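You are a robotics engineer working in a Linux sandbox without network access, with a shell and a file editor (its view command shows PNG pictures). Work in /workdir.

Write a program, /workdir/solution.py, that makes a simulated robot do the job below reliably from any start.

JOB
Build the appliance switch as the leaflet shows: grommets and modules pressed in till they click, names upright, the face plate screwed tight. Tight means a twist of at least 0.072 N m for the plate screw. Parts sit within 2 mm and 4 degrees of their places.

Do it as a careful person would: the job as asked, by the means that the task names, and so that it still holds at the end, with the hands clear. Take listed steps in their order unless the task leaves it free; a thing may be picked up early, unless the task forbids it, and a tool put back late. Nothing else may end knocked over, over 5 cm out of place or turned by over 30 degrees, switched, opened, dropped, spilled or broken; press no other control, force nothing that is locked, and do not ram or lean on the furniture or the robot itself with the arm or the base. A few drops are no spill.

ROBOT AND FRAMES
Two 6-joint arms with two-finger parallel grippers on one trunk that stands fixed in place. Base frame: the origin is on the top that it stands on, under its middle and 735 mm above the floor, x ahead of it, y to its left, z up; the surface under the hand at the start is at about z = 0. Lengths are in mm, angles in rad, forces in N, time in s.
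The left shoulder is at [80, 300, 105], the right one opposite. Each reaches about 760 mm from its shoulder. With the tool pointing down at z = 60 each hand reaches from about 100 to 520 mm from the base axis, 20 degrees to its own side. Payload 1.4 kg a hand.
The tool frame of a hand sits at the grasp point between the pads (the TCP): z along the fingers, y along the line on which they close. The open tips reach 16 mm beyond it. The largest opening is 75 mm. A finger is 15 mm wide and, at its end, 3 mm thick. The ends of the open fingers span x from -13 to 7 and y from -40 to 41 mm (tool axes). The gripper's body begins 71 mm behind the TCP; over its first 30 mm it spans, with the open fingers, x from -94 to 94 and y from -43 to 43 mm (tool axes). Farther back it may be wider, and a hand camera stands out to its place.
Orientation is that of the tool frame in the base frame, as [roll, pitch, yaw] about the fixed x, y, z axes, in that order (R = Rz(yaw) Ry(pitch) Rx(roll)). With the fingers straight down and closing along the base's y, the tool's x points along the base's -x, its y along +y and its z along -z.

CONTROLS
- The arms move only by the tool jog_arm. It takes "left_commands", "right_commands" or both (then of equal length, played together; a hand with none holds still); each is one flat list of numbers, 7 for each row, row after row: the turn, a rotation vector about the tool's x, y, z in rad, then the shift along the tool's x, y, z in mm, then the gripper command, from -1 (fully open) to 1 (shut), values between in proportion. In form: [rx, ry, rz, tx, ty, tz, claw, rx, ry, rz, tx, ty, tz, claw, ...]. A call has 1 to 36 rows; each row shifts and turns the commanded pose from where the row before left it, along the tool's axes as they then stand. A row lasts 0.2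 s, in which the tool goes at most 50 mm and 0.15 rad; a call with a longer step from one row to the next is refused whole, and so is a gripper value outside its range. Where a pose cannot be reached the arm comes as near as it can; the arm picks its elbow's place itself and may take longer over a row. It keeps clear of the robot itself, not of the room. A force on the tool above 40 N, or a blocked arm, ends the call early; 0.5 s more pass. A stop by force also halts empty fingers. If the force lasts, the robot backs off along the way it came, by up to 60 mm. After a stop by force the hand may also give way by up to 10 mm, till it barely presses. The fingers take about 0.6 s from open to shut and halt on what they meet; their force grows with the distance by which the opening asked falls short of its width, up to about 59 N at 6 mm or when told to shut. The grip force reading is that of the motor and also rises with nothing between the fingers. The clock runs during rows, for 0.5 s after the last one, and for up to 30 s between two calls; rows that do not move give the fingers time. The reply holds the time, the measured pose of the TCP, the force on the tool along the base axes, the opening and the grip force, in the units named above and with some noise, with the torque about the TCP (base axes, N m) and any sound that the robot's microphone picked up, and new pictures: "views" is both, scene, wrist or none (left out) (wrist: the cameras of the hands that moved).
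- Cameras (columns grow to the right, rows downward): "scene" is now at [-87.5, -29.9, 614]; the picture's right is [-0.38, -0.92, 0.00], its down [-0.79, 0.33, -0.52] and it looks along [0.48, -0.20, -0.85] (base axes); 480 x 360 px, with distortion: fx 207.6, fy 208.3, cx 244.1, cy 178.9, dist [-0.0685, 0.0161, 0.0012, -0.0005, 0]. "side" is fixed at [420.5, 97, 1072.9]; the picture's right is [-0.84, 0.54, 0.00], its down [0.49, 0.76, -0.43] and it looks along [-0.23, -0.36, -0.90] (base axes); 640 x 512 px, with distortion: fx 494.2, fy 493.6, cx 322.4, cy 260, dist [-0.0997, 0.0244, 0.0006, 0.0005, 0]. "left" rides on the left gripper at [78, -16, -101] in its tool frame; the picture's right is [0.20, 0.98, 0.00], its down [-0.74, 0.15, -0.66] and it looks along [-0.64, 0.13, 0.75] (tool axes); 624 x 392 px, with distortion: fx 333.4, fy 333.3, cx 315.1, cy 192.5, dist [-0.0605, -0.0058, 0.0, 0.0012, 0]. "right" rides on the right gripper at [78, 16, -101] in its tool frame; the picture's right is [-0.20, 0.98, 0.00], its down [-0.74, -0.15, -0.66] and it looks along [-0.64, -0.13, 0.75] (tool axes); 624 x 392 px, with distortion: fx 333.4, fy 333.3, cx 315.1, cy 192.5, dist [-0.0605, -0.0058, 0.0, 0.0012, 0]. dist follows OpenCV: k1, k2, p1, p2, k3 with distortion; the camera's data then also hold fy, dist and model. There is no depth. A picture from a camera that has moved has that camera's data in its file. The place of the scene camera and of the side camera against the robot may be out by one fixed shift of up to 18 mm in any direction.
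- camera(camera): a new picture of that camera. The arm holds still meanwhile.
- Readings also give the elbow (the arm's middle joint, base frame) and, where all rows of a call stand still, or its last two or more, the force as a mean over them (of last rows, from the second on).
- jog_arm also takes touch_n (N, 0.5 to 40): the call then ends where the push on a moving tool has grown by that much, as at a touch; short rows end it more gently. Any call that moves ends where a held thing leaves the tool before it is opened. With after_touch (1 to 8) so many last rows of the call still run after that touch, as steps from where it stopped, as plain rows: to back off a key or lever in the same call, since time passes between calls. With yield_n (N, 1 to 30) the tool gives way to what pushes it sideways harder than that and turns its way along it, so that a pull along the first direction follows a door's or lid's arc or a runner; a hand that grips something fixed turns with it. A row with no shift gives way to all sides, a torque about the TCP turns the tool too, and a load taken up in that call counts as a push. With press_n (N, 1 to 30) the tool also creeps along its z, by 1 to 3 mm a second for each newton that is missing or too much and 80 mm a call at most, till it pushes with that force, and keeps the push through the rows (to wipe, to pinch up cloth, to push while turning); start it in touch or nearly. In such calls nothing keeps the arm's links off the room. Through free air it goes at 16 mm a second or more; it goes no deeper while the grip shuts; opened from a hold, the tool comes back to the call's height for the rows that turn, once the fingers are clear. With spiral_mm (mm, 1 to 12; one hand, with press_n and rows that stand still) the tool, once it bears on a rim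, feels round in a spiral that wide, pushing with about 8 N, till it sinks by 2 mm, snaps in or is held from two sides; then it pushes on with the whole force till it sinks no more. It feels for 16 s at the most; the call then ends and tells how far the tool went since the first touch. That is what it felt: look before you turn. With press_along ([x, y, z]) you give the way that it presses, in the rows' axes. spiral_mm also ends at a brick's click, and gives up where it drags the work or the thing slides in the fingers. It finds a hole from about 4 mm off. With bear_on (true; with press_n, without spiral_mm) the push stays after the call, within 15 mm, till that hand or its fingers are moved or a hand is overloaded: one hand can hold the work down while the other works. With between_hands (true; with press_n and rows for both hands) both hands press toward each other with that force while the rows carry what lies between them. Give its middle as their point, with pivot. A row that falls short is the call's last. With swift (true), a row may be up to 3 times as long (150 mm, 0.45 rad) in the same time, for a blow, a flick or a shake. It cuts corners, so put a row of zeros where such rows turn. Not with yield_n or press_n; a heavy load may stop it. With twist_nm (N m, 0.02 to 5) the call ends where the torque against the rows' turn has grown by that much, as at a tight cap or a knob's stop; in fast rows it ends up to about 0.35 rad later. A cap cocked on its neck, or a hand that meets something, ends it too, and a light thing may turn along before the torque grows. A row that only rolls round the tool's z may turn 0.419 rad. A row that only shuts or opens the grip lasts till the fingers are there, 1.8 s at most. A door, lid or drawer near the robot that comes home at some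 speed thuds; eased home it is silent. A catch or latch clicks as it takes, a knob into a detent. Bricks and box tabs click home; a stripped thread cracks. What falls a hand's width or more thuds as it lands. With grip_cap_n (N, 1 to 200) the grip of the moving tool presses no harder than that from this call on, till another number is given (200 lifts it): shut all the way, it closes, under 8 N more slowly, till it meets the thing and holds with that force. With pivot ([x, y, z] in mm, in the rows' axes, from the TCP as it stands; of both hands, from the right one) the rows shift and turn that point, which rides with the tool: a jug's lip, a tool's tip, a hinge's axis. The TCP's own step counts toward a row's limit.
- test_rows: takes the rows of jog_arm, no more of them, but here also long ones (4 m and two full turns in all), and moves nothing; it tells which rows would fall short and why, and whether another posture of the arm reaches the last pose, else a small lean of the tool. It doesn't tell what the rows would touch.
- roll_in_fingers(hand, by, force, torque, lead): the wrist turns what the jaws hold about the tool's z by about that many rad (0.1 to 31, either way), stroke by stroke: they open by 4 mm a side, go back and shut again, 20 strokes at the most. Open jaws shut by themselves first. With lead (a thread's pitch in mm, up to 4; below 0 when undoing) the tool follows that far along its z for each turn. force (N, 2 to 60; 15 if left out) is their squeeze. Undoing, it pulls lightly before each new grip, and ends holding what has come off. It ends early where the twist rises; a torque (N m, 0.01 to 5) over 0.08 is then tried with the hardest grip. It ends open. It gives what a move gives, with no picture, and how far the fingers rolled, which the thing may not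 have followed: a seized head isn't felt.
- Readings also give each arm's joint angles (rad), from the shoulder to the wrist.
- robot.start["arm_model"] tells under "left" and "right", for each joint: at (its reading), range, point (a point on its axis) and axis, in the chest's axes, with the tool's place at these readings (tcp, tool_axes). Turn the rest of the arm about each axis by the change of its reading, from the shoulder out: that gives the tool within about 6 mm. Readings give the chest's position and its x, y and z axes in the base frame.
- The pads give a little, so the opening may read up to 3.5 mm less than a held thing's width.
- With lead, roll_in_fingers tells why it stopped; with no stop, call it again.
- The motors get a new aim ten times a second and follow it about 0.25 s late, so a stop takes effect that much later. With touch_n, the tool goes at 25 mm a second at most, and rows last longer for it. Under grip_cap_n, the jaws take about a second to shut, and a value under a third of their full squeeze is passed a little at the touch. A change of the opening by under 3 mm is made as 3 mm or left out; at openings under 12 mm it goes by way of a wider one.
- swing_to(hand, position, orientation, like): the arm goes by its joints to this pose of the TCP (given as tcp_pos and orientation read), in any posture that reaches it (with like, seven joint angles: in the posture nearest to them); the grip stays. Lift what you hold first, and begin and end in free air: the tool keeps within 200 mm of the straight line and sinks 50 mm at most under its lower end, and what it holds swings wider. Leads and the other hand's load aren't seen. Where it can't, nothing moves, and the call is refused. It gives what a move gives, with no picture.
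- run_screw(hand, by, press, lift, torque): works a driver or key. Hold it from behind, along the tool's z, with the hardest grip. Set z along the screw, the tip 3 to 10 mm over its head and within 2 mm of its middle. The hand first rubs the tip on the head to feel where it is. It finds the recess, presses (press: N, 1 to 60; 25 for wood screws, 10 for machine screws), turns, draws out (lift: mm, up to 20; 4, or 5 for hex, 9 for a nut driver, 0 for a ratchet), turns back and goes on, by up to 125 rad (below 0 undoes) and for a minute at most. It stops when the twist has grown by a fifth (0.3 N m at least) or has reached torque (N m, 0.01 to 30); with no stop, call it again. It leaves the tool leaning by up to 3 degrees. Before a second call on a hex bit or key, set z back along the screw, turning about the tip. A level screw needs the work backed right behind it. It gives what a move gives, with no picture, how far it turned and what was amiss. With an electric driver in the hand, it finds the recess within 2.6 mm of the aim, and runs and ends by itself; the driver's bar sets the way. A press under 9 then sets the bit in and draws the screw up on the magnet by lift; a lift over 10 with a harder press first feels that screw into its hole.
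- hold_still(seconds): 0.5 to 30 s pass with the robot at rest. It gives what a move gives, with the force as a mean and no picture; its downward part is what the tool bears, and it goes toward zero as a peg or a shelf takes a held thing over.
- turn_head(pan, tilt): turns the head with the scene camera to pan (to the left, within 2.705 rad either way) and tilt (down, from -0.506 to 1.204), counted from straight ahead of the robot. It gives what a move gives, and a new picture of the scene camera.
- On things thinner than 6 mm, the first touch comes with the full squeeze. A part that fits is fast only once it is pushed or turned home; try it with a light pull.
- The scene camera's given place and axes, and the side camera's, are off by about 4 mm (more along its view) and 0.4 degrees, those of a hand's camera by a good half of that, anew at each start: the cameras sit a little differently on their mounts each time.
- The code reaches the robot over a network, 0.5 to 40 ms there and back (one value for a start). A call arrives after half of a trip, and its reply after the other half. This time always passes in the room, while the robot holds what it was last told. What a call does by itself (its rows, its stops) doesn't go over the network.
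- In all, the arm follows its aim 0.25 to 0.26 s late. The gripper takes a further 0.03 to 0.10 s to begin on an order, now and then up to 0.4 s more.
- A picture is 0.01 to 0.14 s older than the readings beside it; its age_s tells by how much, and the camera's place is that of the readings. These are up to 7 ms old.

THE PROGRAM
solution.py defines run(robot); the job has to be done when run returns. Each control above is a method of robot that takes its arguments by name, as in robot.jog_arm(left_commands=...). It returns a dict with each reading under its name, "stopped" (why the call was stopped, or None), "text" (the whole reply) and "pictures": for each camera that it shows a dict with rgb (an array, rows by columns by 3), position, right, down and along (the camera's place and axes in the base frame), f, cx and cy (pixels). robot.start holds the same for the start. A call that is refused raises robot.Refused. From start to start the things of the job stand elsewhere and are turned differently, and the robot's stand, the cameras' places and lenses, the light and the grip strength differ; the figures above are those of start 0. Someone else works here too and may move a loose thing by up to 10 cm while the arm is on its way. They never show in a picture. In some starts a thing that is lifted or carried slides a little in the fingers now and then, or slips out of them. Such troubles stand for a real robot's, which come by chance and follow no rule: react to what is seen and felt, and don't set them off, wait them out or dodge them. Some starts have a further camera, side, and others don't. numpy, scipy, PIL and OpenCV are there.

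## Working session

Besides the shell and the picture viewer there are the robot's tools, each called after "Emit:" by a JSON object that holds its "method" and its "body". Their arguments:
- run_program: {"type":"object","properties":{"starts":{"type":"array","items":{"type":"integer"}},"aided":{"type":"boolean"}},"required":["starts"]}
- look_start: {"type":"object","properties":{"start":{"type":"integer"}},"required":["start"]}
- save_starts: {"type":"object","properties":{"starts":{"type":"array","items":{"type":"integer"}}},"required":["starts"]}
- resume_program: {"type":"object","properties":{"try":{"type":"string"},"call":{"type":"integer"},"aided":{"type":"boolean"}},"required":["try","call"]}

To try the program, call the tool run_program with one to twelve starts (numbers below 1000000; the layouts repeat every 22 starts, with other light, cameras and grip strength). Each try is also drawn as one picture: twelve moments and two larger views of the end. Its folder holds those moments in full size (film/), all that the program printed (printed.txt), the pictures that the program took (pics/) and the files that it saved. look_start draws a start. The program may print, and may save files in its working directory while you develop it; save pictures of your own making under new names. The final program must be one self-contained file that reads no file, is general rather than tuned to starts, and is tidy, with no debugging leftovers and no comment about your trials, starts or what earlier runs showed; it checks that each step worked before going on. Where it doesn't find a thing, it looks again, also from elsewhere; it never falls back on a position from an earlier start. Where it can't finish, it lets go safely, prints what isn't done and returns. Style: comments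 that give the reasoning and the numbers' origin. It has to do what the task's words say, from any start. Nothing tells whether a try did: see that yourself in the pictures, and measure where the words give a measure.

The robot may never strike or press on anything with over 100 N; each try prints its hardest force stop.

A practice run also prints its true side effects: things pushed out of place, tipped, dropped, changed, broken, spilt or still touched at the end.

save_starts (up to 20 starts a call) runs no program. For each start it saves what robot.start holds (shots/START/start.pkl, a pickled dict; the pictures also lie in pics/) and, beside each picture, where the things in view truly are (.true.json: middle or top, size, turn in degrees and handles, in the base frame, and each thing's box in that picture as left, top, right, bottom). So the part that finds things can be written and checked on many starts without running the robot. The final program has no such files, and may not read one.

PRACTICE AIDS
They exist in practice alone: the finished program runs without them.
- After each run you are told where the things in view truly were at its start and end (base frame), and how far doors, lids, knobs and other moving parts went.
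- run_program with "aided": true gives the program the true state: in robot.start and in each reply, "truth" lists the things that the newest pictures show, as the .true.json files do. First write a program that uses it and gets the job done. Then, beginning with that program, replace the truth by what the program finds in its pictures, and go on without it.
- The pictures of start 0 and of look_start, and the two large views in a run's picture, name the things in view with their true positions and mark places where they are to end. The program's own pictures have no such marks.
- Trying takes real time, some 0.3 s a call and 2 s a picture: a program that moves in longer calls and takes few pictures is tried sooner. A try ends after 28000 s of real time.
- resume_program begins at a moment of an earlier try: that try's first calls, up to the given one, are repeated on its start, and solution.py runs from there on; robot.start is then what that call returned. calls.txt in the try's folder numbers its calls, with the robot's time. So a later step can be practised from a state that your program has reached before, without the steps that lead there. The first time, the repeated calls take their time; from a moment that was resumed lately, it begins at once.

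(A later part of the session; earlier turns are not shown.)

```bash
cd /workdir; cat src/c_vision.py src/d_shapes.py
```

```text
# ---------------------------------------------------------------------------------------------
# Seeing: shapes are lists of edge points, laid over a picture and fitted to its edges
# ---------------------------------------------------------------------------------------------

class Shape:
    """Points on a thing's edges with the edges' directions, and the blocks that may hide them."""

    def __init__(self, *parts):
        self.points, self.along, self.facing = (np.zeros((0, 3)) for _ in range(3))
        self.blocks = []                            # (pose, half size)
        for shape, T in parts:
            self.add(apply(T, shape.points), shape.along @ T[:3, :3].T, shape.facing @ T[:3, :3].T)
            self.blocks += [(T @ B, half) for B, half in shape.blocks]

    def add(self, points, along, facing=(0, 0, 0)):
        self.points = np.vstack([self.points, points])
        self.along = np.vstack([self.along, np.broadcast_to(along, points.shape)])
        self.facing = np.vstack([self.facing, np.broadcast_to(facing, points.shape)])

    def line(self, a, b, count, trim=1.5, facing=(0, 0, 0)):
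        """The ends are left out: corners are rounded and blurred."""
        a, b = np.array(a, float), np.array(b, float)
        length = np.linalg.norm(b - a)
        way, piece = (b - a) / length, (length - 2 * trim) / count
        self.add(a + np.outer(trim + (np.arange(count) + 0.5) * piece, way), way * piece, facing)

    def rectangle(self, x, y, z, half_x, half_y, spacing):
        corners = [(x + a * half_x, y + b * half_y, z) for a, b in ((-1, -1), (1, -1), (1, 1), (-1, 1))]
        for a, b, half in zip(corners, corners[1:] + corners[:1], (half_x, half_y) * 2):
            self.line(a, b, max(2, round(2 * half / spacing)))

    def circle(self, x, y, z, radius, count, front_only=False):
        angle = np.arange(count) * 2 * np.pi / count
        out = np.c_[np.cos(angle), np.sin(angle), np.zeros(count)]
        self.add(np.array([x, y, z]) + radius * out, np.cross([0, 0, 0.3 * radius], out), out * front_only)

    def block(self, xs, ys, zs):
        spans = np.array([xs, ys, zs], float)
        self.blocks.append((pose(spans.mean(1)), abs(spans[:, 1] - spans[:, 0]) / 2))

    def hides(self, points, eye):
        """Which points lie behind a block. Blocks are taken 0.15 mm smaller to spare their edges."""
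        hidden = np.zeros(len(points), bool)
        for B, half in self.blocks:
            back = inverse(B)
            start = apply(back, points)
            ray = apply(back, eye) - start + 1e-9
            a, b = (0.15 - half - start) / ray, (half - 0.15 - start) / ray
            hidden |= np.maximum(np.minimum(a, b).max(1), 0) < np.minimum(np.maximum(a, b).min(1), 1)
        return hidden

    def seen_from(self, eye):
        return ~self.hides(self.points, eye) & (((eye - self.points) * self.facing).sum(1) >= 0)


class View:
    """A picture, the camera's pose, and what stands in front of the things."""

    def __init__(self, picture, camera):
        self.image = picture["rgb"].astype(np.float32) / 255
        self.focal = np.array([picture["f"], picture.get("fy", picture["f"])])
        self.centre = np.array([picture["cx"], picture["cy"]])
        self.lens = np.array(picture.get("dist", np.zeros(5)), float)
        self.camera = camera
        self.free = np.ones(self.image.shape[:2], np.uint8)

    def pixels(self, points):
        """Where points given in the camera's frame show (OpenCV's lens model)."""
        xy = points[..., :2] / np.maximum(points[..., 2:], 1.0)
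        x, y = xy[..., :1], xy[..., 1:]
        r2 = np.minimum(x * x + y * y, 2.5)         # the model folds back far outside the picture
        k1, k2, p1, p2, k3 = self.lens
        skew = np.concatenate([2 * p1 * x * y + p2 * (r2 + 2 * x * x),
                               p1 * (r2 + 2 * y * y) + 2 * p2 * x * y], -1)
        return (xy * (1 + r2 * (k1 + r2 * (k2 + r2 * k3))) + skew) * self.focal + self.centre

    def project(self, points):
        return self.pixels(apply(inverse(self.camera), points))

    def cover(self, points, margin=3):
        """Marks the outline of these points, grown by margin pixels, as not to be used."""
        hull = cv2.convexHull(np.clip(self.project(points), -3000, 3000).round().astype(np.int32))
        cv2.fillConvexPoly(self.free, hull, 0)
        cv2.polylines(self.free, [hull], True, 0, 2 * margin)

    def is_free(self, pixels, border=3):
        u, v = np.moveaxis(np.clip(pixels, -1, 9999).round().astype(int), -1, 0)
        rows, columns = self.free.shape
        inside = (u >= border) & (u < columns - border) & (v >= border) & (v < rows - border)
        return inside & (self.free[v * inside, u * inside] > 0)

    def sample(self, pixels):
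        grid = pixels.reshape(len(pixels), -1, 2).astype(np.float32)
        values = cv2.remap(self.image, grid, None, cv2.INTER_CUBIC, borderMode=cv2.BORDER_REPLICATE)
        return values.reshape(*pixels.shape[:-1], 3)

    def colours(self, points):
        """The colours at those of the points that show."""
        pixels = self.project(points)
        return self.sample(pixels)[self.is_free(pixels)]

    def visible(self, shape, T, front=None):
        """The numbers of the shape's points that show, with the shape at T."""
        eye, points = self.camera[:3, 3], apply(T, shape.points)
        shown = self.is_free(self.project(points)) & shape.seen_from(apply(inverse(T), eye))
        if front is not None:
            shown &= ~front.hides(points, eye)
        return np.nonzero(shown)[0]

    def edges(self, points, along, reach):
        """For each edge point: the normal, the nearest clear edge within reach pixels along that
        normal, and that edge's contrast."""
        pixels = self.project(points)
        tangent = self.project(points + along / 2) - self.project(points - along / 2)
        normal = tangent[:, ::-1] * [1, -1] / (np.linalg.norm(tangent, axis=1, keepdims=True) + 1e-9)
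        steps = np.arange(-reach - 1.5, reach + 1.51, 0.5)
        profile = self.sample(pixels[:, None, None] + normal[:, None, None] * steps[:, None, None]
                              + tangent[:, None, None] * np.linspace(-0.4, 0.4, 5)[:, None]).mean(2)
        slope = np.linalg.norm(profile[:, 2:] - profile[:, :-2], axis=2)
        peak = (slope[:, 1:-1] > slope[:, :-2]) & (slope[:, 1:-1] >= slope[:, 2:])
        contrast = peak * slope[:, 1:-1] / (np.linalg.norm(profile[:, 2:-2], axis=2) + 0.1)
        steps = steps[2:-2]
        best = (np.minimum(contrast, 0.2) * np.exp(-0.5 * (steps / (0.6 * reach)) ** 2)).argmax(1)
        each = np.arange(len(points))
        a, b, c = (slope[each, best + k] for k in range(3))
        shift = steps[best] + 0.25 * (a - c) / np.minimum(a - 2 * b + c, -1e-6)   # parabola's top
        return normal, pixels + normal * np.clip(shift, -reach, reach)[:, None], contrast[each, best]


class Fit:
    """A shape fitted to a view's edges, starting from a guess.

    spread holds the guess's standard deviations (three shifts, three turns, the shape's axes).
    The result: pose; known, the inverse covariance that the edges alone give; shown, the share of
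    the shape's edge points that are in view; match, the share of those that lie on an edge.
    """

    def __init__(self, view, shape, guess, spread, reaches=(6, 4, 3, 2), front=None):
        self.pose, self.known, self.match = guess, np.zeros((6, 6)), 0.0
        prior = np.diag(1 / np.square(spread))
        nudges = np.array([0.01] * 3 + [1e-4] * 3)
        for reach in reaches:
            shown = view.visible(shape, self.pose, front)
            eye = apply(inverse(self.pose), view.camera[:3, 3])
            self.shown = len(shown) / max(1, shape.seen_from(eye).sum())
            if len(shown) < 6:
                self.match = 0.0
                return
            points = shape.points[shown]
            normal, found, contrast = view.edges(apply(self.pose, points),
                                                 shape.along[shown] @ self.pose[:3, :3].T, reach)

            def misses(T):
                return ((view.project(apply(T, points)) - found) * normal).sum(1)

            for _ in range(3):
                miss = misses(self.pose)
                J = np.transpose([misses(self.pose @ from_step(step)) - miss
                                  for step in np.diag(nudges)]) / nudges
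                # An edge is good to about 0.4 px; faint and far-off ones count for less.
                weight = np.clip((contrast - 0.015) / 0.08, 0, 1) / (1 + (miss / (0.2 * reach)) ** 2) / 0.4 ** 2
                self.known = J.T @ (J * weight[:, None])
                pull = J.T @ (weight * miss) + prior @ to_step(inverse(guess) @ self.pose)
                self.pose = self.pose @ from_step(-np.linalg.solve(self.known + prior, pull))
            self.match = np.mean((abs(misses(self.pose)) < 0.9) & (contrast > 0.025))


def search(view, shape, around, radius, yaws, cell=1.5, count=1, least=0.15):
    """Tries the shape at all places within radius of a pose and turned by all yaws about the
    vertical. Gives the best places' (score, pose), where 1 is an edge under every point.

    The picture is redrawn as seen from above for each height at which the shape has level edges.
    Edge directions are kept as complex numbers of twice their angle, so that dark-to-light and
    light-to-dark agree and crossing edges count against a place.
    """
    shape = Shape((shape, pose(rotation=around[:3, :3])))
    level = abs(shape.along[:, 2]) < 0.3 * np.linalg.norm(shape.along, axis=1)
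    points, along = shape.points[level], shape.along[level]
    heights = np.round(points[:, 2] / cell) * cell
    rim, half = int(np.linalg.norm(points[:, :2], axis=1).max() / cell) + 1, int(radius / cell)
    steps, size = np.arange(-half - rim, half + rim + 1) * cell, 2 * half + 1
    fields = {}
    for height in set(heights):
        grid = np.stack(np.broadcast_arrays(steps[:, None], steps, height), -1) + around[:3, 3]
        pixels = view.project(grid)
        top = cv2.GaussianBlur(np.sqrt(np.maximum(view.sample(pixels), 0)), (0, 0), 0.7)
        slope = (cv2.Sobel(top, -1, 0, 1) + 1j * cv2.Sobel(top, -1, 1, 0)).astype(np.complex64)
        field = (slope ** 2).sum(2) / ((abs(slope) ** 2).sum(2) + 0.15 ** 2) * view.is_free(pixels)
        fields[height] = ndimage.gaussian_filter(field, 0.6)
    eye = view.camera[:3, 3] - around[:3, 3]
    scores = np.zeros((len(yaws), size, size), np.float32)
    for score, yaw in zip(scores, yaws):
        seen = shape.seen_from(apply(flat(yaw=-yaw), eye))[level]
        cells = np.round(apply(flat(yaw=yaw), points[seen])[:, :2] / cell).astype(int) + rim
        phases = -np.exp(-2j * (np.arctan2(along[seen, 1], along[seen, 0]) + yaw)) / seen.sum()
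        for (i, j), height, phase in zip(cells, heights[seen], phases.astype(np.complex64)):
            score += (fields[height][i:i + size, j:j + size] * phase).real
    best = scores.max(0)
    peaks = np.argwhere((best == ndimage.maximum_filter(best, int(16 / cell) | 1)) & (best > least))
    found = []
    for i, j in sorted(peaks, key=lambda peak: -best[tuple(peak)])[:count]:
        turned = around @ pose(rotation=turn(around[2, :3] * yaws[scores[:, i, j].argmax()]))
        found.append((best[i, j], moved(turned, (i - half) * cell, (j - half) * cell)))
    return found


# ---------------------------------------------------------------------------------------------
# The things. Sizes are measured from close pictures. Each frame lies in the middle of the thing's
# underside, with x toward the leaflet's top; the box's lies on the table under it.
# ---------------------------------------------------------------------------------------------

FLOOR, LEDGE, RIM = 22.0, 48.0, 60.0        # heights in the box
THICK = 8.0                                 # of yokes and plate
RAILS = 18.0                                # the height at which they are laid out
ROWS = (32.0, -32.0)                        # x of the top and the bottom row
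WINDOWS = (40.5, 13.5, -13.5, -40.5)        # y of a row's places, left to right
HOLES = ((12.0, 28.0), (12.0, -28.0))       # for the grommets
POSTS = (60.3, -60.3)                       # y of the screws' posts and of the pins
BEZEL = (17.0, 28.6)                        # a module's white part, over its foot
FLANGE = (7.0, 16.0)                        # a grommet's wide part, over its foot
TIPS = 15.5                                 # the fingertips' reach beyond the TCP


def box_shape():
    box = Shape()
    box.rectangle(0, 0, 2, 114.9, 114.9, 10)                    # mat
    box.rectangle(0, 0, 20, 100, 100, 8)                        # board
    box.line((88, -100, 20), (88, 100, 20), 24)                 # red stripe
    for height, half in ((20, 69.65), (59.6, 69.65), (59.6, 67.3)):
        box.rectangle(0, 0, height, half, half, 8)              # walls
    box.block((-100, 100), (-100, 100), (2, 20))
    for side, (x, y), post in zip((1, -1), HOLES, POSTS):
        box.circle(x, y, FLOOR, 10, 20)
        box.circle(0, post, RIM, 5.1, 12)
        box.line((-67.3, 54.6 * side, 47.8), (67.3, 54.6 * side, 47.8), 18)
        wall = (67.3 * side, 69.65 * side)
        box.block((-69.65, 69.65), wall, (20, 59.6))
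        box.block(wall, (-69.65, 69.65), (20, 59.6))
        box.block((-67.3, 67.3), (54.6 * side, 67.3 * side), (45.8, 47.8))
    return box


def frame_shape(half_x, half_y, windows, window_half, hole):
    """A flat part with windows in a line and a hole at each end."""
    frame = Shape()
    for height in (0.3, THICK - 0.3):                           # the edges are slightly rounded
        frame.rectangle(0, 0, height, half_x, half_y, 8)
        for x, y in windows:
            frame.rectangle(x, y, height, *window_half, 7)
    for y in POSTS:
        frame.circle(0, y, THICK - 0.3, hole, 8)
    for axis, half in enumerate((half_x, half_y)):
        middles = sorted({window[axis] for window in windows})
        ends = [-half] + [m + s * window_half[axis] for m in middles for s in (-1, 1)] + [half]
        for bar in zip(ends[::2], ends[1::2]):
            spans = [(-half_x, half_x), (-half_y, half_y), (0.3, THICK - 0.3)]
            spans[axis] = bar
            frame.block(*spans)
    return frame


def module_shape():
    module, (low, high) = Shape(), BEZEL
    for height in BEZEL:
        module.rectangle(0, 0, height, 19.05, 12.3, 6)
    module.rectangle(0, 0, 0, 17.1, 10.85, 6)
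    for a, b in itertools.product((-1, 1), repeat=2):
        module.line((17.1 * a, 10.85 * b, 0), (17.1 * a, 10.85 * b, low), 3)
    # The rocker lies flat at first and then rises toward the name. On the side that faces the
    # camera its outline is where it meets the bezel, on the other side it is its upper edge.
    crest = [(-14, high + 1.5), (-3.5, high + 1.5), (6.2, high + 4.9)]
    for side in (-1, 1):
        module.line((-14, 9.1 * side, high), (6.2, 9.1 * side, high), 4, facing=(0, side, 0))
        for (x0, z0), (x1, z1) in zip(crest, crest[1:]):
            module.line((x0, 9.1 * side, z0), (x1, 9.1 * side, z1), 2, 1, facing=(0, -side, 0))
    for (x, z), side in ((crest[0], -1), (crest[2], 1)):
        module.line((x, -9.1, high), (x, 9.1, high), 3, facing=(side, 0, 0))
        module.line((x, -9.1, z), (x, 9.1, z), 3, facing=(-side, 0, 0))
    module.block((-19.05, 19.05), (-12.3, 12.3), BEZEL)
    module.block((-17.1, 17.1), (-10.85, 10.85), (0, low))
    module.block((0, 6.2), (-9.1, 9.1), (high, high + 3.5))
    return module


def grommet_shape():
    grommet, (low, high) = Shape(), FLANGE
    grommet.circle(0, 0, high, 6.85, 12)                        # bore
    grommet.circle(0, 0, high, 11.1, 24)                        # top, chamfered
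    grommet.circle(0, 0, 13.8, 13, 24)
    grommet.circle(0, 0, low, 13, 24, front_only=True)
    grommet.circle(0, 0, 0, 9.5, 16, front_only=True)           # stem
    for k, (radius, top) in itertools.product(range(4), ((11.7, high), (13, 13.8))):
        half = np.array([radius / np.sqrt(2)] * 2 + [(top - low) / 2])
        grommet.blocks.append((flat(0, 0, (top + low) / 2, k * np.pi / 8), half))
    return grommet


def finger_edges(opening, eye):
    """The fingers' outlines in the tool's frame. The inner one shows only from beside it."""
    fingers = Shape()
    for side in (-1, 1):
        tip, nail, knee, root, far_tip, far_root = (np.array([
            (5.02, 0.05, 14.59), (5.9, 2.7, 14.68), (6.21, 7.55, -13.25), (6.38, 25.51, -56.35),
            (-7.86, -0.18, 11.97), (-49.33, 2.12, -36.19)]) + [0, opening / 2, 0]) * [1, side, 1]
        fingers.line(tip, nail, 1, 0.5)
        fingers.line(nail, knee, 6)
        fingers.line(knee, root, 8, 3)
        if side * (tip[1] - eye[1]) > 8:
            fingers.line(tip, far_tip, 2)
            fingers.line(far_tip, far_root, 10, 3)
    return fingers


def hand_hulls(opening):
    """Convex pieces that enclose the fingers and their carriage, in the tool's frame."""
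    hulls = [list(itertools.product((-90, -5), (-62, 62), (-75, -60)))]
    # Cuts through a finger: its far side (x), its thickness (y) and where the cut lies (z).
    cuts = ((-7, 2.9, TIPS), (-30, 7.6, -13.3), (-70, 25.5, -56.4), (-70, 25.5, -71))
    for side, pair in itertools.product((-1, 1), zip(cuts, cuts[1:])):
        hulls.append([(x, side * (opening / 2 + y), z) for far, thick, z in pair
                      for x in (6.3, far) for y in (0, thick)])
    return hulls


BOX = box_shape()
YOKE = frame_shape(24, 65.5, [(0, y) for y in WINDOWS], (17.4, 11.4), 2.4)
PLATE = frame_shape(73, 73, [(x, 0) for x in ROWS], (19.8, 53.5), 2.7)
MODULE = module_shape()
GROMMET = grommet_shape()
```

```bash
cd /workdir; cat src/e_eye.py excal.py ex6.py ex7.py
```

```text
# ---------------------------------------------------------------------------------------------
# The hand camera, and the calibration of camera and joints against the box
# ---------------------------------------------------------------------------------------------

# The camera's place on the tool, and its right, down and forward axes, from the robot's data.
MOUNT = pose((78, 16, -101), Rotation.from_matrix(np.transpose(
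    [(-0.20, 0.98, 0.00), (-0.74, -0.15, -0.66), (-0.64, -0.13, 0.75)])).as_matrix())


class Eye:
    """Takes pictures and knows where they truly were taken from.

    The hand's true pose differs from the reading mainly by a fixed offset in each joint. These
    offsets, the camera's seat and the box's place are solved together from pictures of the
    fingers (which give the seat) and of the box (which stands level on the table).
    """

    def __init__(self, arm):
        self.arm, self.mount, self.box = arm, MOUNT, None
        self.sightings = []         # (joint readings or None, fitted pose in the camera, weights)

    def picture(self):
        reply = self.arm.robot.camera(camera=self.arm.side)
        return reply["pictures"][self.arm.side]

    def look(self):
        view = View(self.picture(), self.arm.tool @ self.mount)
        view.q = self.arm.q
        for hull in hand_hulls(self.arm.opening):
            view.cover(apply(self.arm.tool, hull))
        return view

    def note(self, view, fit, q, floor):
        """Keeps a fit for the calibration; floor is what no fit can beat (play in the joints)."""
        covariance = np.linalg.inv(fit.known + 1e-6 * np.eye(6))
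        seen = inverse(view.camera) @ fit.pose
        lever = np.array([to_step(inverse(seen) @ from_step(step) @ seen) for step in np.diag(floor)])
        weights = np.linalg.cholesky(np.linalg.inv(covariance + lever.T @ lever)).T
        self.sightings.append((q, seen, weights))

    def note_fingers(self):
        view = View(self.picture(), self.mount)
        fit = Fit(view, finger_edges(self.arm.opening, self.mount[:3, 3]), np.eye(4),
                  [2.5] * 3 + [0.005] * 3, (10, 8, 6, 4, 3, 2))
        if fit.match > 0.6:
            self.note(view, fit, None, [0.1] * 3 + [1e-3] * 3)
            self.solve()
        return fit

    def note_box(self, view, fit):
        self.box = fit.pose if self.box is None else self.box
        self.note(view, fit, view.q, [0.4] * 3 + [2.5e-3] * 3)
        self.solve()

    def solve(self):
        box = np.eye(4) if self.box is None else self.box
        # Joints are out by up to some degrees, the camera's seat by 2 mm and a third of a degree.
        spread = np.array([0.002] + [0.03] * 5 + [2.5] * 3 + [0.006] * 3)

        def misses(x):
            mount, out = MOUNT @ from_step(x[6:12]), [x[:12] / spread]
            for q, seen, weights in self.sightings:
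                thing = np.eye(4) if q is None else (
                    inverse(self.arm.chain.forward(q + x[:6])[0]) @ flat(x[12], x[13], 0, x[14]))
                out.append(weights @ to_step(inverse(seen) @ inverse(mount) @ thing))
            return np.concatenate(out)

        x = np.r_[self.arm.offsets, to_step(inverse(MOUNT) @ self.mount), box[:2, 3], yaw_of(box)]
        result = optimize.least_squares(misses, x, x_scale=np.r_[spread, 5, 5, 0.02],
                                        loss="soft_l1", f_scale=2.0, max_nfev=15)
        x = result.x
        self.misses = result.fun
        self.arm.offsets, self.mount = x[:6], MOUNT @ from_step(x[6:12])
        if self.box is not None:
            self.box = flat(x[12], x[13], 0, x[14])


def find_box(view, around):
    """Finds the box with a camera that may still be tilted by some degrees from its reading."""
    camera, fits = view.camera, []
    for pitch, roll in itertools.product(np.radians([-4, 0, 4]), repeat=2):
        view.camera = pose(camera[:3, 3], turn([roll, pitch, 0]) @ camera[:3, :3])
        for _, T in search(view, BOX, around, 130, np.radians(np.arange(-45, 45, 3)), cell=4, least=0):
            # The box is nearly square; its top is the side with the red stripe.
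            T = max((T @ flat(yaw=k * np.pi / 2) for k in range(4)), key=lambda T: redness(view, T))
            fit = Fit(view, BOX, T, [20] * 3 + [0.1] * 3, (14, 10, 8, 6, 4, 3, 2))
            fit.pose = camera @ inverse(view.camera) @ fit.pose
            fits.append(fit)
    view.camera = camera
    fits = [fit for fit in fits if fit.match > 0.55 and fit.shown > 0.4 and redness(view, fit.pose) > 0.5]
    return max(fits, key=lambda fit: fit.match, default=None)


def redness(view, box):
    """The share of the stripe's places in view that are red."""
    points = np.array([(94, y, 20) for y in range(-96, 97, 4)], float)
    points = points[~BOX.hides(points, apply(inverse(box), view.camera[:3, 3]))]
    colours = view.colours(apply(box, points)) if len(points) else np.zeros((0, 3))
    red = colours[:, 0] - colours[:, 1] > 2 * abs(colours[:, 1] - colours[:, 2]) + 0.06
    return red.sum() / max(len(colours), 4)
def calibrate(arm,eye):
    f=eye.note_fingers(); arm.anchor(); arm.claw=1
    arm.move(at_height(arm.tool,140),hand_at(*(arm.axis+250*heading(-0.6)),145,-0.6),hand_at(*(arm.axis+[270,0]),150,0.0))
    v=eye.look(); f=find_box(v,flat(*(arm.axis+[280,0]))); note('box',f.match,f.shown,s6(to_step(f.pose))); eye.note_box(v,f)
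    for x,y,z,yaw,lean in [(-140,30,145,-.3,0),(-40,-40,140,-1.5,0),(40,0,125,-1.6,0),(60,0,190,0,.35),(0,40,140,1.5,0),(-70,60,125,1.2,0),(-100,-60,200,.2,.2),(0,-20,110,-1.57,0)]:
        G=eye.box@hand_at(x,y,z,yaw,lean); arm.move(G); e=gap(G,arm.tool)
        v=eye.look(); f=Fit(v,BOX,eye.box,[5]*3+[.03]*3,(12,8,6,4,3,2)); note(round(f.match,2),round(f.shown,2),s6(to_step(inverse(eye.box)@f.pose)),'move',s6(e)); eye.note_box(v,f)
    note('off',arm.offsets*1e3,'box',s6(to_step(eye.box)),'mount',s6(to_step(inverse(MOUNT)@eye.mount)),'rms',np.std(eye.misses))
KIND={'module':dict(shape=MODULE,width=38,tips=22.5,top=34,z=0,gap=14),'grommet':dict(shape=GROMMET,width=26,tips=9.5,top=16,z=0,gap=16),
      'yoke':dict(shape=YOKE,width=48,tips=-3.5,top=8,z=18,gap=14),'plate':dict(shape=PLATE,width=24.4,tips=-1.5,top=8,z=18,gap=16)}
def travel(arm,G,z=105):
    T=arm.tool; path=[arm.q]
    if T[2,3]<z-3: path+=arm.path(T,arm.leaned(at_height(T,z)),40,arm.q)
    O=arm.leaned(at_height(G,max(z,G[2,3]))); path+=arc(arm,path[-1],arm.joints_for(O))
    if G[2,3]<z-3: path+=arm.path(O,arm.leaned(G),40,path[-1])
    arm.follow(path)
def arc(arm,a,b):
    A,B=arm.chain.forward(a)[0],arm.chain.forward(b)[0]
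    ps=[arm.chain.forward(a+(b-a)*k/10)[0] for k in range(11)]; st=np.array([to_step(inverse(p)@q) for p,q in zip(ps,ps[1:])])
    rows=int(np.ceil(max(np.linalg.norm(st[:,:3],axis=1).max()*10/40,np.linalg.norm(st[:,3:],axis=1).max()*10/.13)*np.pi/2))+1
    return [a+(b-a)*(1-np.cos(k*np.pi/rows))/2 for k in range(1,rows+1)]
def restore(robot,d):
    L=pickle.load(open(f'/workdir/runs/{d}/log.pkl','rb')); robot.start={**L['start'],**robot.start}; robot.start['arm_model']=L['start']['arm_model']; robot.start['chest position']=L['start']['chest position']
    arm=Arm(robot,'right'); eye=Eye(arm); arm.offsets,eye.mount,eye.box,eye.sightings=pickle.load(open(f'/workdir/runs/{d}/cal.pkl','rb'))
    arm.sag=L['moves'][-1][5]; arm.claw=1-arm.opening/37.5
    return arm,eye,L['start']['truth']
def pick(arm,eye,kind,T,yaw):
    K=KIND[kind]; arm.claw=1-(K['width']+K['gap'])/37.5
    grasp=lambda T:T@hand_at(0,0,K['tips']+TIPS,yaw)
    travel(arm,moved(grasp(T),z=45))
    v=eye.look(); yaws=[0] if kind=='grommet' else np.radians([-6,-3,0,3,6])
    F=search(v,K['shape'],T,90 if kind=='grommet' else 15,yaws,1.5); f=Fit(v,K['shape'],F[0][1],[4,4,1.5,.005,.005,.15]); note(kind,'found',round(f.match,2),s6(gap(f.pose,T)))
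    T=flat(*f.pose[:3,3],0 if kind=='grommet' else yaw_of(f.pose)); up=K['top']-K['tips']+8
    arm.move(arm.leaned(moved(grasp(T),z=up)))
    v=eye.look(); f=Fit(v,K['shape'],T,[4,4,1.5,.005,.005,.15]); note(' near',round(f.match,2),s6(gap(f.pose,T)))
    T=flat(*f.pose[:3,3],0 if kind=='grommet' else yaw_of(f.pose)); G=arm.leaned(grasp(T))
    arm.move(moved(G,z=up/2),G,pace=15); e=gap(G,arm.tool); n=arm.robot.n
    if abs(e[:3]).max()>1.: arm.settle(G,within=.6 ,tries=3)
    note(' at grasp',s6(e),s6(gap(G,arm.tool)),arm.robot.n-n)
    before=arm.tool; arm.grip(0); note(' grip',arm.opening,arm.reply['right_grip_force'],s6(gap(arm.tool,before)))
    held=inverse(arm.tool)@T; held[1,3]=0
    arm.move(arm.leaned(moved(grasp(T),z=30)),pace=20)
    v=eye.look(); f=Fit(v,K['shape'],arm.tool@held,[2,2,1,.03,.03,.05],(8,6,4,3,2)); note(' held',round(f.match,2),round(f.shown,2),s6(to_step(inverse(arm.tool@held)@f.pose)),arm.opening,arm.reply['right_ft_force'])
    return inverse(arm.tool)@f.pose
def place(arm,eye,kind,held,spot,rim,scene,force,work=None):
    K=KIND[kind]; shape=K['shape']; foot=held[:3,3]
    entry=lambda box:at_height(box@spot,rim+box[2,3])
    if kind=='grommet': spot=spot[0]@inverse(flat(yaw=wrap(yaw_of(inverse(held))+np.pi)))@flat(yaw=spot[1])
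    travel(arm,moved(entry(eye.box),z=14)@inverse(held),z=72+K['tips']+TIPS+10)
    for k in range(4):
        v=eye.look(); f=Fit(v,shape,arm.tool@held,[2,2,1,.03,.03,.05],(8,6,4,3,2)); d=to_step(inverse(arm.tool@held)@f.pose)
        if np.linalg.norm(d[:3])>1.2: held=inverse(arm.tool)@f.pose
        b=Fit(v,scene,eye.box,[1.5]*3+[.006]*3,(6,4,3,2),front=Shape((shape,f.pose)))
        G=entry(b.pose)@inverse(held); foot=held[:3,3]
        note(' hover',round(f.match,2),s6(d),'box',round(b.match,2),round(b.shown,2),s6(gap(entry(b.pose),entry(eye.box))),'goal',s6(gap(G,G0)) if k else ''); G0=G
        n=arm.robot.n
        ok=arm.settle(G,foot,above=8,afresh=k==0); note(' settle',ok,arm.robot.n-n)
        if arm.robot.n==n or k==2: break
    def where(): return s6(gap(arm.tool@held,b.pose@spot))
    if kind=='plate':
        arm.sink(arm.tool[2,3]-TIPS-(b.pose[2,3]+69),foot); note(' sunk',where(),arm.reply['right_ft_force'])
        arm.grip(K['width']+3); arm.move(moved(arm.tool,z=12),pace=10,learn=False); arm.move(at_height(arm.tool,130))
        v=eye.look(); b=Fit(v,BOX,eye.box,[1.5]*3+[.006]*3,front=Shape((PLATE,eye.box@spot))); f=Fit(v,shape,b.pose@spot,[2,2,3,.03,.03,.05]); note(' result',round(f.match,2),round(f.shown,2),s6(gap(f.pose,b.pose@spot))); return
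    arm.sink((arm.tool@held)[2,3]-entry(b.pose)[2,3]+4.5,foot); note(' sunk',where(),'rim',rim-spot[2,3],arm.reply['right_ft_force'],arm.heard)
    if (arm.tool@held)[2,3]>entry(b.pose)[2,3]-2:
        arm.sink(3,foot); note(' sunk more',where())
    if (arm.tool@held)[2,3]>entry(b.pose)[2,3]-2:
        q=arm.q+arm.sag+arm.lag_for([0,0,-3],foot)
        arm.send([q+arm.lag_for(np.r_[heading(a*np.pi/3)*(1+a/9),0],foot) for a in range(18)]+[q]); note(' wiggled',where(),arm.heard)
    if (arm.tool@held)[2,3]>entry(b.pose)[2,3]-2: raise Failed('blocked')
    S=moved(b.pose@spot,z=9-held[2,3]+TIPS if kind=='plate' else 0)@inverse(held); arm.move(S,pace=8,learn=False); note(' down',where(),arm.reply['right_ft_force'],arm.heard)
    for F in force:
        if arm.heard: break
        arm.ramp(arm.joints_for(at_height(S,arm.tool[2,3]),arm.q)+arm.sag+arm.lag_for([0,0,-F],foot),3); note(' push',F,where(),arm.reply['right_ft_force'],arm.heard)
    arm.heard=''
    arm.ramp(arm.q+arm.sag,3); note(' eased',where())
    arm.grip(K['width']+(3 if kind=='plate' else 6)); arm.move(moved(arm.tool,z=12),pace=10,learn=False); arm.move(at_height(S,110))
    v=eye.look(); b=Fit(v,scene,eye.box,[1.5]*3+[.006]*3); f=Fit(v,shape,b.pose@spot,[2,2,3,.03,.03,.05],front=Shape((scene,b.pose))); note(' result',round(f.match,2),round(f.shown,2),s6(gap(f.pose,b.pose@spot)))
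    return Shape((scene,np.eye(4)),(shape,spot))
def run(robot):
    arm,eye,truth=restore(robot,'014_start2'); arm.anchor()
    truth=truth['things'] if isinstance(truth,dict) else truth
    def get(name): return [flat(t['centre'][0]-14,t['centre'][1]+2,t['foot_top_z'][0],0 if 'grom' in name else np.radians(t['yaw']+90)) for t in truth if name in t['name']]
    scene=Shape((BOX,np.eye(4)),*[(GROMMET,flat(*h,15)) for h in HOLES],*[(YOKE,flat(x,0,LEDGE)) for x in ROWS])
    scene=Shape((scene,np.eye(4)),*[(MODULE,flat(x,y,39)) for x in ROWS for y in WINDOWS])
    held=pick(arm,eye,'plate',get('plate')[0],np.pi/2); scene=place(arm,eye,'plate',held,flat(0,0,RIM),68,scene,())
```

```bash
cd /workdir; cat ex8.py ex9.py t6.py dev.py lib.py sh.py mont.py crop.py
```

```text
def things(reply,name):
    t=reply.get('truth',[]); t=t['things'] if isinstance(t,dict) else t
    return [x for x in t if name in x['name']]
def say(rep): return {k:v for k,v in rep.items() if k not in ('pictures','truth','text') and not k.startswith(('left','chest','head')) and 'elbow' not in k}
BLOCK=Shape(); BLOCK.rectangle(0,0,0.2,15,35,6); BLOCK.rectangle(0,0,19.8,15,35,6); BLOCK.block((-15,15),(-35,35),(0,20))
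def run(robot):
    arm,eye,truth=restore(robot,'014_start2'); arm.sag=pickle.load(open('/workdir/runs/020_start2/log.pkl','rb'))['moves'][-1][5]; arm.claw=1-17/37.5; arm.anchor()
    H=apply(eye.box,[0.5,POSTS[1]+.3,68]); 
    at=lambda yaw,up:hand_at(*H[:2],H[2]+TIPS+up,yaw)
    def tq(): return f"{arm.reply['right_torque'][2]:.2f}/{(arm.aim-arm.q)[5]*1e3:.0f}"
    _s=Arm.send
    def stroke(end,up,twist,pace):
        y0=wrap(yaw_of(arm.tool)+np.pi); Arm.send=lambda s,a,**k:_s(s,a,twist_nm=twist)
        try: arm.move(at(end,up),learn=False,pace=pace); r='free'
        except Failed as e: r=str(e)[20:150]
        Arm.send=_s
        return f'twist {twist} pace {pace} went {y0-wrap(yaw_of(arm.tool)+np.pi):.2f} {tq()} {r}'
    for tw in (.04,.06,.08):
        arm.move(at(1.2,12)); arm.move(at(1.,12),learn=False); note('air',stroke(-1.2,12,tw,40))
    for cap,tw,pace in ((12,.08,20),(200,.08,20),(200,.12,20),(200,.16,20),(200,.22,20),(200,.3,20)):
        arm.move(at(1.2,2.3)); arm.move(at(1.,2.3)); arm.sink(arm.tool[2,3]-at(0,.6)[2,3]); arm.grip(0,grip_cap_n=cap); g=arm.reply['right_grip_force']
        s=stroke(-1.2,.6,tw,pace); arm.grip(17); eye.look(); t=things(LOG[-1][2],'plate screw'); t=[x['yaw'] for x in t if x['centre'][2]>40]
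        note(g,s,t,arm.heard)
from lib import *
exec(open('ex8.py').read())
r=Run('018'); off,mount,box,S=pickle.load(open('runs/014_start2/cal.pkl','rb'))
def mk(d):
    s=Shape()
    for side in (-1,1):
        s.line((0,side*d['r'],d['lo']),(0,side*d['r'],d['hb']-4),5,.5)
        s.line((0,side*d['R'],d['hb']),(0,side*d['R'],d['hs']),2,.3)
    def arc(z,R,sg,n):
        a=np.linspace(-1.2,1.2,n); o=np.c_[sg*np.cos(a),np.sin(a),0*a]; s.add(o*R+[0,0,z],np.cross([0,0,.3*R],o))
    arc(d['lo'],d['r'],-1,5); arc(d['hb'],d['R'],-1,7); arc(d['ht'],d['Rt'],1,7)
    return s
def toward(T,v):
    e=apply(inverse(T),v.camera[:3,3]); return T@flat(yaw=np.arctan2(-e[1],-e[0]))
d=dict(r=2.5,R=4.5,lo=0,hb=16,hs=18.5,ht=20,Rt=3.5)
ims=[]
for n in (1,2,3):
    v=r.view(n); B=Fit(v,BLOCK,flat(472,-470,0,.12),[4,4,1.5,.005,.005,.1],(10,6,4,3,2)).pose
    for y in (20,-20):
        T=toward(B@pose((0,y,11)),v); im=draw(v,mk({**d,'lo':9}),T,12); c=v.project(apply(T,[0,0,15]))*12; ims.append(cv2.getRectSubPix(im,(400,520),(round(c[0]),round(c[1]))))
for n in (6,7):
    v=r.view(n); v.free[:]=1; T=toward(pose(apply(v.tool,[0,0,14])-[0,0,17.5]),v); f=Fit(v,mk(d),T,[2,2,1.5,.03,.05,.001],(10,6,4,3,2)); print(f.match,s6(gap(f.pose,T)),f.pose[:3,3]+10*f.pose[:3,2])
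    im=draw(v,mk(d),f.pose,10); c=v.project(apply(f.pose,[0,0,10]))*10; ims.append(cv2.getRectSubPix(im,(400,520),(round(c[0]),round(c[1]))))
tile(ims,4,'v/a.png')


# ---- development wrapper
import pickle,time,traceback,builtins
np.set_printoptions(suppress=True,precision=2,linewidth=200)
LOG=[];VIEWS=[]
class Rec:
    def __init__(s,r): s._r=r; s.start=r.start; s.Refused=r.Refused; s.n=0; s.npic={}
    def __getattr__(s,name):
        f=getattr(s._r,name)
        def call(**kw):
            s.n+=1; rep=f(**kw)
            for k in rep.get('pictures',{}): s.npic[k]=s.npic.get(k,0)+1
            LOG.append((name,kw,{k:v for k,v in rep.items() if k!='pictures'})); return rep
        return call
_look=Eye.look
def look(s,*a,**k):
    v=_look(s,*a,**k); v.n=len(VIEWS)
    VIEWS.append(dict(side=s.arm.side,call=s.arm.robot.n,k=s.arm.robot.npic[s.arm.side],camera=v.camera,tool=s.arm.tool,q=s.arm.q,opening=s.arm.opening,box=s.box)); return v
Eye.look=look
_send=Arm.send
def send(s,aims,**k):
    q0=s.q; a0=s.aim
    try: _send(s,aims,**k)
    finally: MOVES.append((s.robot.n,q0,a0,s.aim,s.q,s.sag.copy(),len(aims)))
MOVES=[]; Arm.send=send
def s6(d): return (np.asarray(d)*[1,1,1,1e3,1e3,1e3]).round(1)
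def note(*a):
    t=next((r['time'] for n,k,r in LOG[::-1] if 'time' in r),0)
    NOTES.write(f'[{len(LOG)} v{len(VIEWS)-1} {t:.0f}s] '+' '.join(str(x) for x in a)+'\n'); NOTES.flush()
_run=run
def run(robot):
    global NOTES
    NOTES=open('notes.txt','w')
    try: _run(Rec(robot))
    except Exception: print(traceback.format_exc()[-1500:])
    finally: pickle.dump(dict(log=LOG,views=VIEWS,moves=MOVES,start={k:v for k,v in robot.start.items() if k!='pictures'}),open('log.pkl','wb'))
import glob as _g
for _f in sorted(_g.glob('/workdir/src/[a-z]_*.py')): exec(compile(open(_f).read(),_f,'exec'))
import pickle,time,json
np.set_printoptions(suppress=True,precision=2,linewidth=200)
def draw(view,shape,T,sc=2,im=None,col=(0,255,0),front=None):
    if im is None:
        im=(view.image[:,:,::-1]*255).astype(np.uint8).copy(); im[view.free==0]=im[view.free==0]//2+np.array([60,0,0],np.uint8)
        im=cv2.resize(im,None,fx=sc,fy=sc,interpolation=cv2.INTER_CUBIC)
    if shape is None: return im
    i=view.visible(shape,T,front)
    a=view.project(apply(T,shape.points[i]+shape.along[i]*.3));b=view.project(apply(T,shape.points[i]-shape.along[i]*.3))
    for p,q in zip(a,b): cv2.line(im,tuple((((p+.5)*sc-.5)*16).astype(int)),tuple((((q+.5)*sc-.5)*16).astype(int)),col,1,cv2.LINE_AA,4)
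    return im
def tile(ims,cols,fn):
    ims=list(ims)
    h=max(i.shape[0] for i in ims); w=max(i.shape[1] for i in ims)
    ims=[cv2.copyMakeBorder(i,0,h-i.shape[0],0,w-i.shape[1],0) for i in ims]
    while len(ims)%cols: ims.append(ims[0]*0)
    cv2.imwrite(fn,np.vstack([np.hstack(ims[r:r+cols]) for r in range(0,len(ims),cols)]))
class Fake:
    def __init__(s,start): s.start=start; s.pic=start['pictures']['right']
    def camera(s,camera): return {'pictures':{'right':s.pic}}
import glob,os
from geo import loadpic
class Run:
    def __init__(s,d):
        s.d=d if '/' in d else sorted(glob.glob(f'/workdir/runs/{d}*'))[-1]; s.__dict__.update(pickle.load(open(s.d+'/log.pkl','rb')))
    def file(s,n):
        v=s.views[n]; fs=[f for f in sorted(glob.glob(f"{s.d}/pics/*_{v['side']}.png"),key=lambda f:int(os.path.basename(f).split('_')[0])) ]
        return fs[v['k']-1+len(fs)-max(w['k'] for w in s.views if w['side']==v['side'])]
    def view(s,n):
        d=s.views[n]; v=View(loadpic(s.file(n)),d['camera']); v.q=d['q']; v.tool=d['tool']; v.opening=d['opening']; v.box=d['box']
        for h in hand_hulls(d['opening']): v.cover(apply(d['tool'],h))
        return v
def bundle(obs,mk,d,free,rounds=(3,2,2,1.5)):
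    """obs: list of [view, guess, spread, front]; mk(d)->Shape"""
    d=dict(d); Ts=[o[1] for o in obs]
    for reach in rounds:
        sh=mk(d); ms=[]
        for o,T in zip(obs,Ts):
            i=o[0].visible(sh,T,o[3]); ms.append((i,*o[0].edges(apply(T,sh.points[i]),sh.along[i]@T[:3,:3].T,reach)))
        for it in range(3):
            sh=mk(d); shs=[mk({**d,k:d[k]+.01}) for k in free]; nf=len(free); N=nf+6*len(obs); A=1e-3*np.eye(N); b=np.zeros(N); rs=[]
            for k,(o,T,(i,n,m,c)) in enumerate(zip(obs,Ts,ms)):
                f=lambda T,P:((o[0].project(apply(T,P[i]))-m)*n).sum(1)
                r=f(T,sh.points); J=np.zeros((len(r),nf+6)); ix=np.r_[:nf,nf+6*k:nf+6*k+6]
                for a,s2 in enumerate(shs): J[:,a]=(f(T,s2.points)-r)/.01
                for a,e in enumerate([.01]*3+[1e-4]*3): J[:,nf+a]=(f(T@from_step(np.eye(6)[a]*e),sh.points)-r)/e
                w=np.clip((c-.015)/.08,0,1)/(1+(r/(.2*reach))**2)/.16; A[np.ix_(ix,ix)]+=J.T@(J*w[:,None]); b[ix]+=J.T@(w*r); rs.append((i,r))
                p=1/np.square(o[2]); A[ix[nf:],ix[nf:]]+=p; b[ix[nf:]]+=p*to_step(inverse(o[1])@T)
            x=-np.linalg.solve(A,b)
            for a,k in enumerate(free): d[k]+=x[a]
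            Ts=[T@from_step(x[nf+6*k:nf+6*k+6]) for k,T in enumerate(Ts)]
    print({k:round(float(d[k]),2) for k in free},'median miss',np.median(abs(np.concatenate([r for i,r in rs]))).round(2))
    return d,Ts
def sheet(obs,Ts,sh,fn,sc,size,cols,n):
    ims=[]
    for o,T in list(zip(obs,Ts))[::max(1,len(obs)//n)][:n]:
        im=draw(o[0],sh,T,sc,front=o[3]); c=o[0].project(apply(T,sh.points)).mean(0)*sc; ims.append(cv2.getRectSubPix(im,size,(round(c[0]),round(c[1]))))
    tile(ims,cols,fn)
def s6(d): return (np.asarray(d)*[1,1,1,1e3,1e3,1e3]).round(1)
import sys
from lib import *
r=Run(sys.argv[1]); n=len(r.views); ks=[int(k) for k in sys.argv[2:]] or list(range(n))[-8:]
tile([cv2.putText(cv2.resize(cv2.imread(r.file(k))[70:220,220:370],None,fx=2.4,fy=2.4,interpolation=cv2.INTER_CUBIC),str(k),(5,25),0,.8,(0,0,255),2) for k in ks],4,'v/a.png')
import sys,cv2,numpy as np
# mont.py out cols scale files...
out,cols,sc=sys.argv[1],int(sys.argv[2]),float(sys.argv[3])
ims=[]
for f in sys.argv[4:]:
    im=cv2.imread(f); im=cv2.resize(im,None,fx=sc,fy=sc,interpolation=cv2.INTER_CUBIC if sc>=1 else cv2.INTER_AREA)
    cv2.putText(im,f.split('/')[-1][:-4],(4,16),0,0.55,(0,0,255),2); ims.append(im)
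h=max(i.shape[0] for i in ims); w=max(i.shape[1] for i in ims)
ims=[cv2.copyMakeBorder(i,0,h-i.shape[0],0,w-i.shape[1],0) for i in ims]
while len(ims)%cols: ims.append(np.zeros((h,w,3),np.uint8))
cv2.imwrite(out,np.vstack([np.hstack(ims[r:r+cols]) for r in range(0,len(ims),cols)]))
import sys,cv2,numpy as np
# crop.py out scale cols file:x0,y0,x1,y1 ...
out,sc,cols=sys.argv[1],float(sys.argv[2]),int(sys.argv[3])
ims=[]
for a in sys.argv[4:]:
    f,b=a.split(':'); x0,y0,x1,y1=map(int,b.split(','))
    im=cv2.resize(cv2.imread(f)[y0:y1,x0:x1],None,fx=sc,fy=sc,interpolation=cv2.INTER_CUBIC)
    for x in range((x0+19)//20*20,x1,20):
        X=int((x-x0+.5)*sc); cv2.line(im,(X,0),(X,8),(0,255,255),1); cv2.putText(im,str(x),(X-12,20),0,0.4,(0,255,255),1)
    for y in range((y0+19)//20*20,y1,20):
        Y=int((y-y0+.5)*sc); cv2.line(im,(0,Y),(8,Y),(0,255,255),1); cv2.putText(im,str(y),(10,Y+4),0,0.4,(0,255,255),1)
    ims.append(im)
h=max(i.shape[0] for i in ims); w=max(i.shape[1] for i in ims)
ims=[cv2.copyMakeBorder(i,0,h-i.shape[0],0,w-i.shape[1],0) for i in ims]
while len(ims)%cols: ims.append(np.zeros((h,w,3),np.uint8))
cv2.imwrite(out,np.vstack([np.hstack(ims[r:r+cols]) for r in range(0,len(ims),cols)]))
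```

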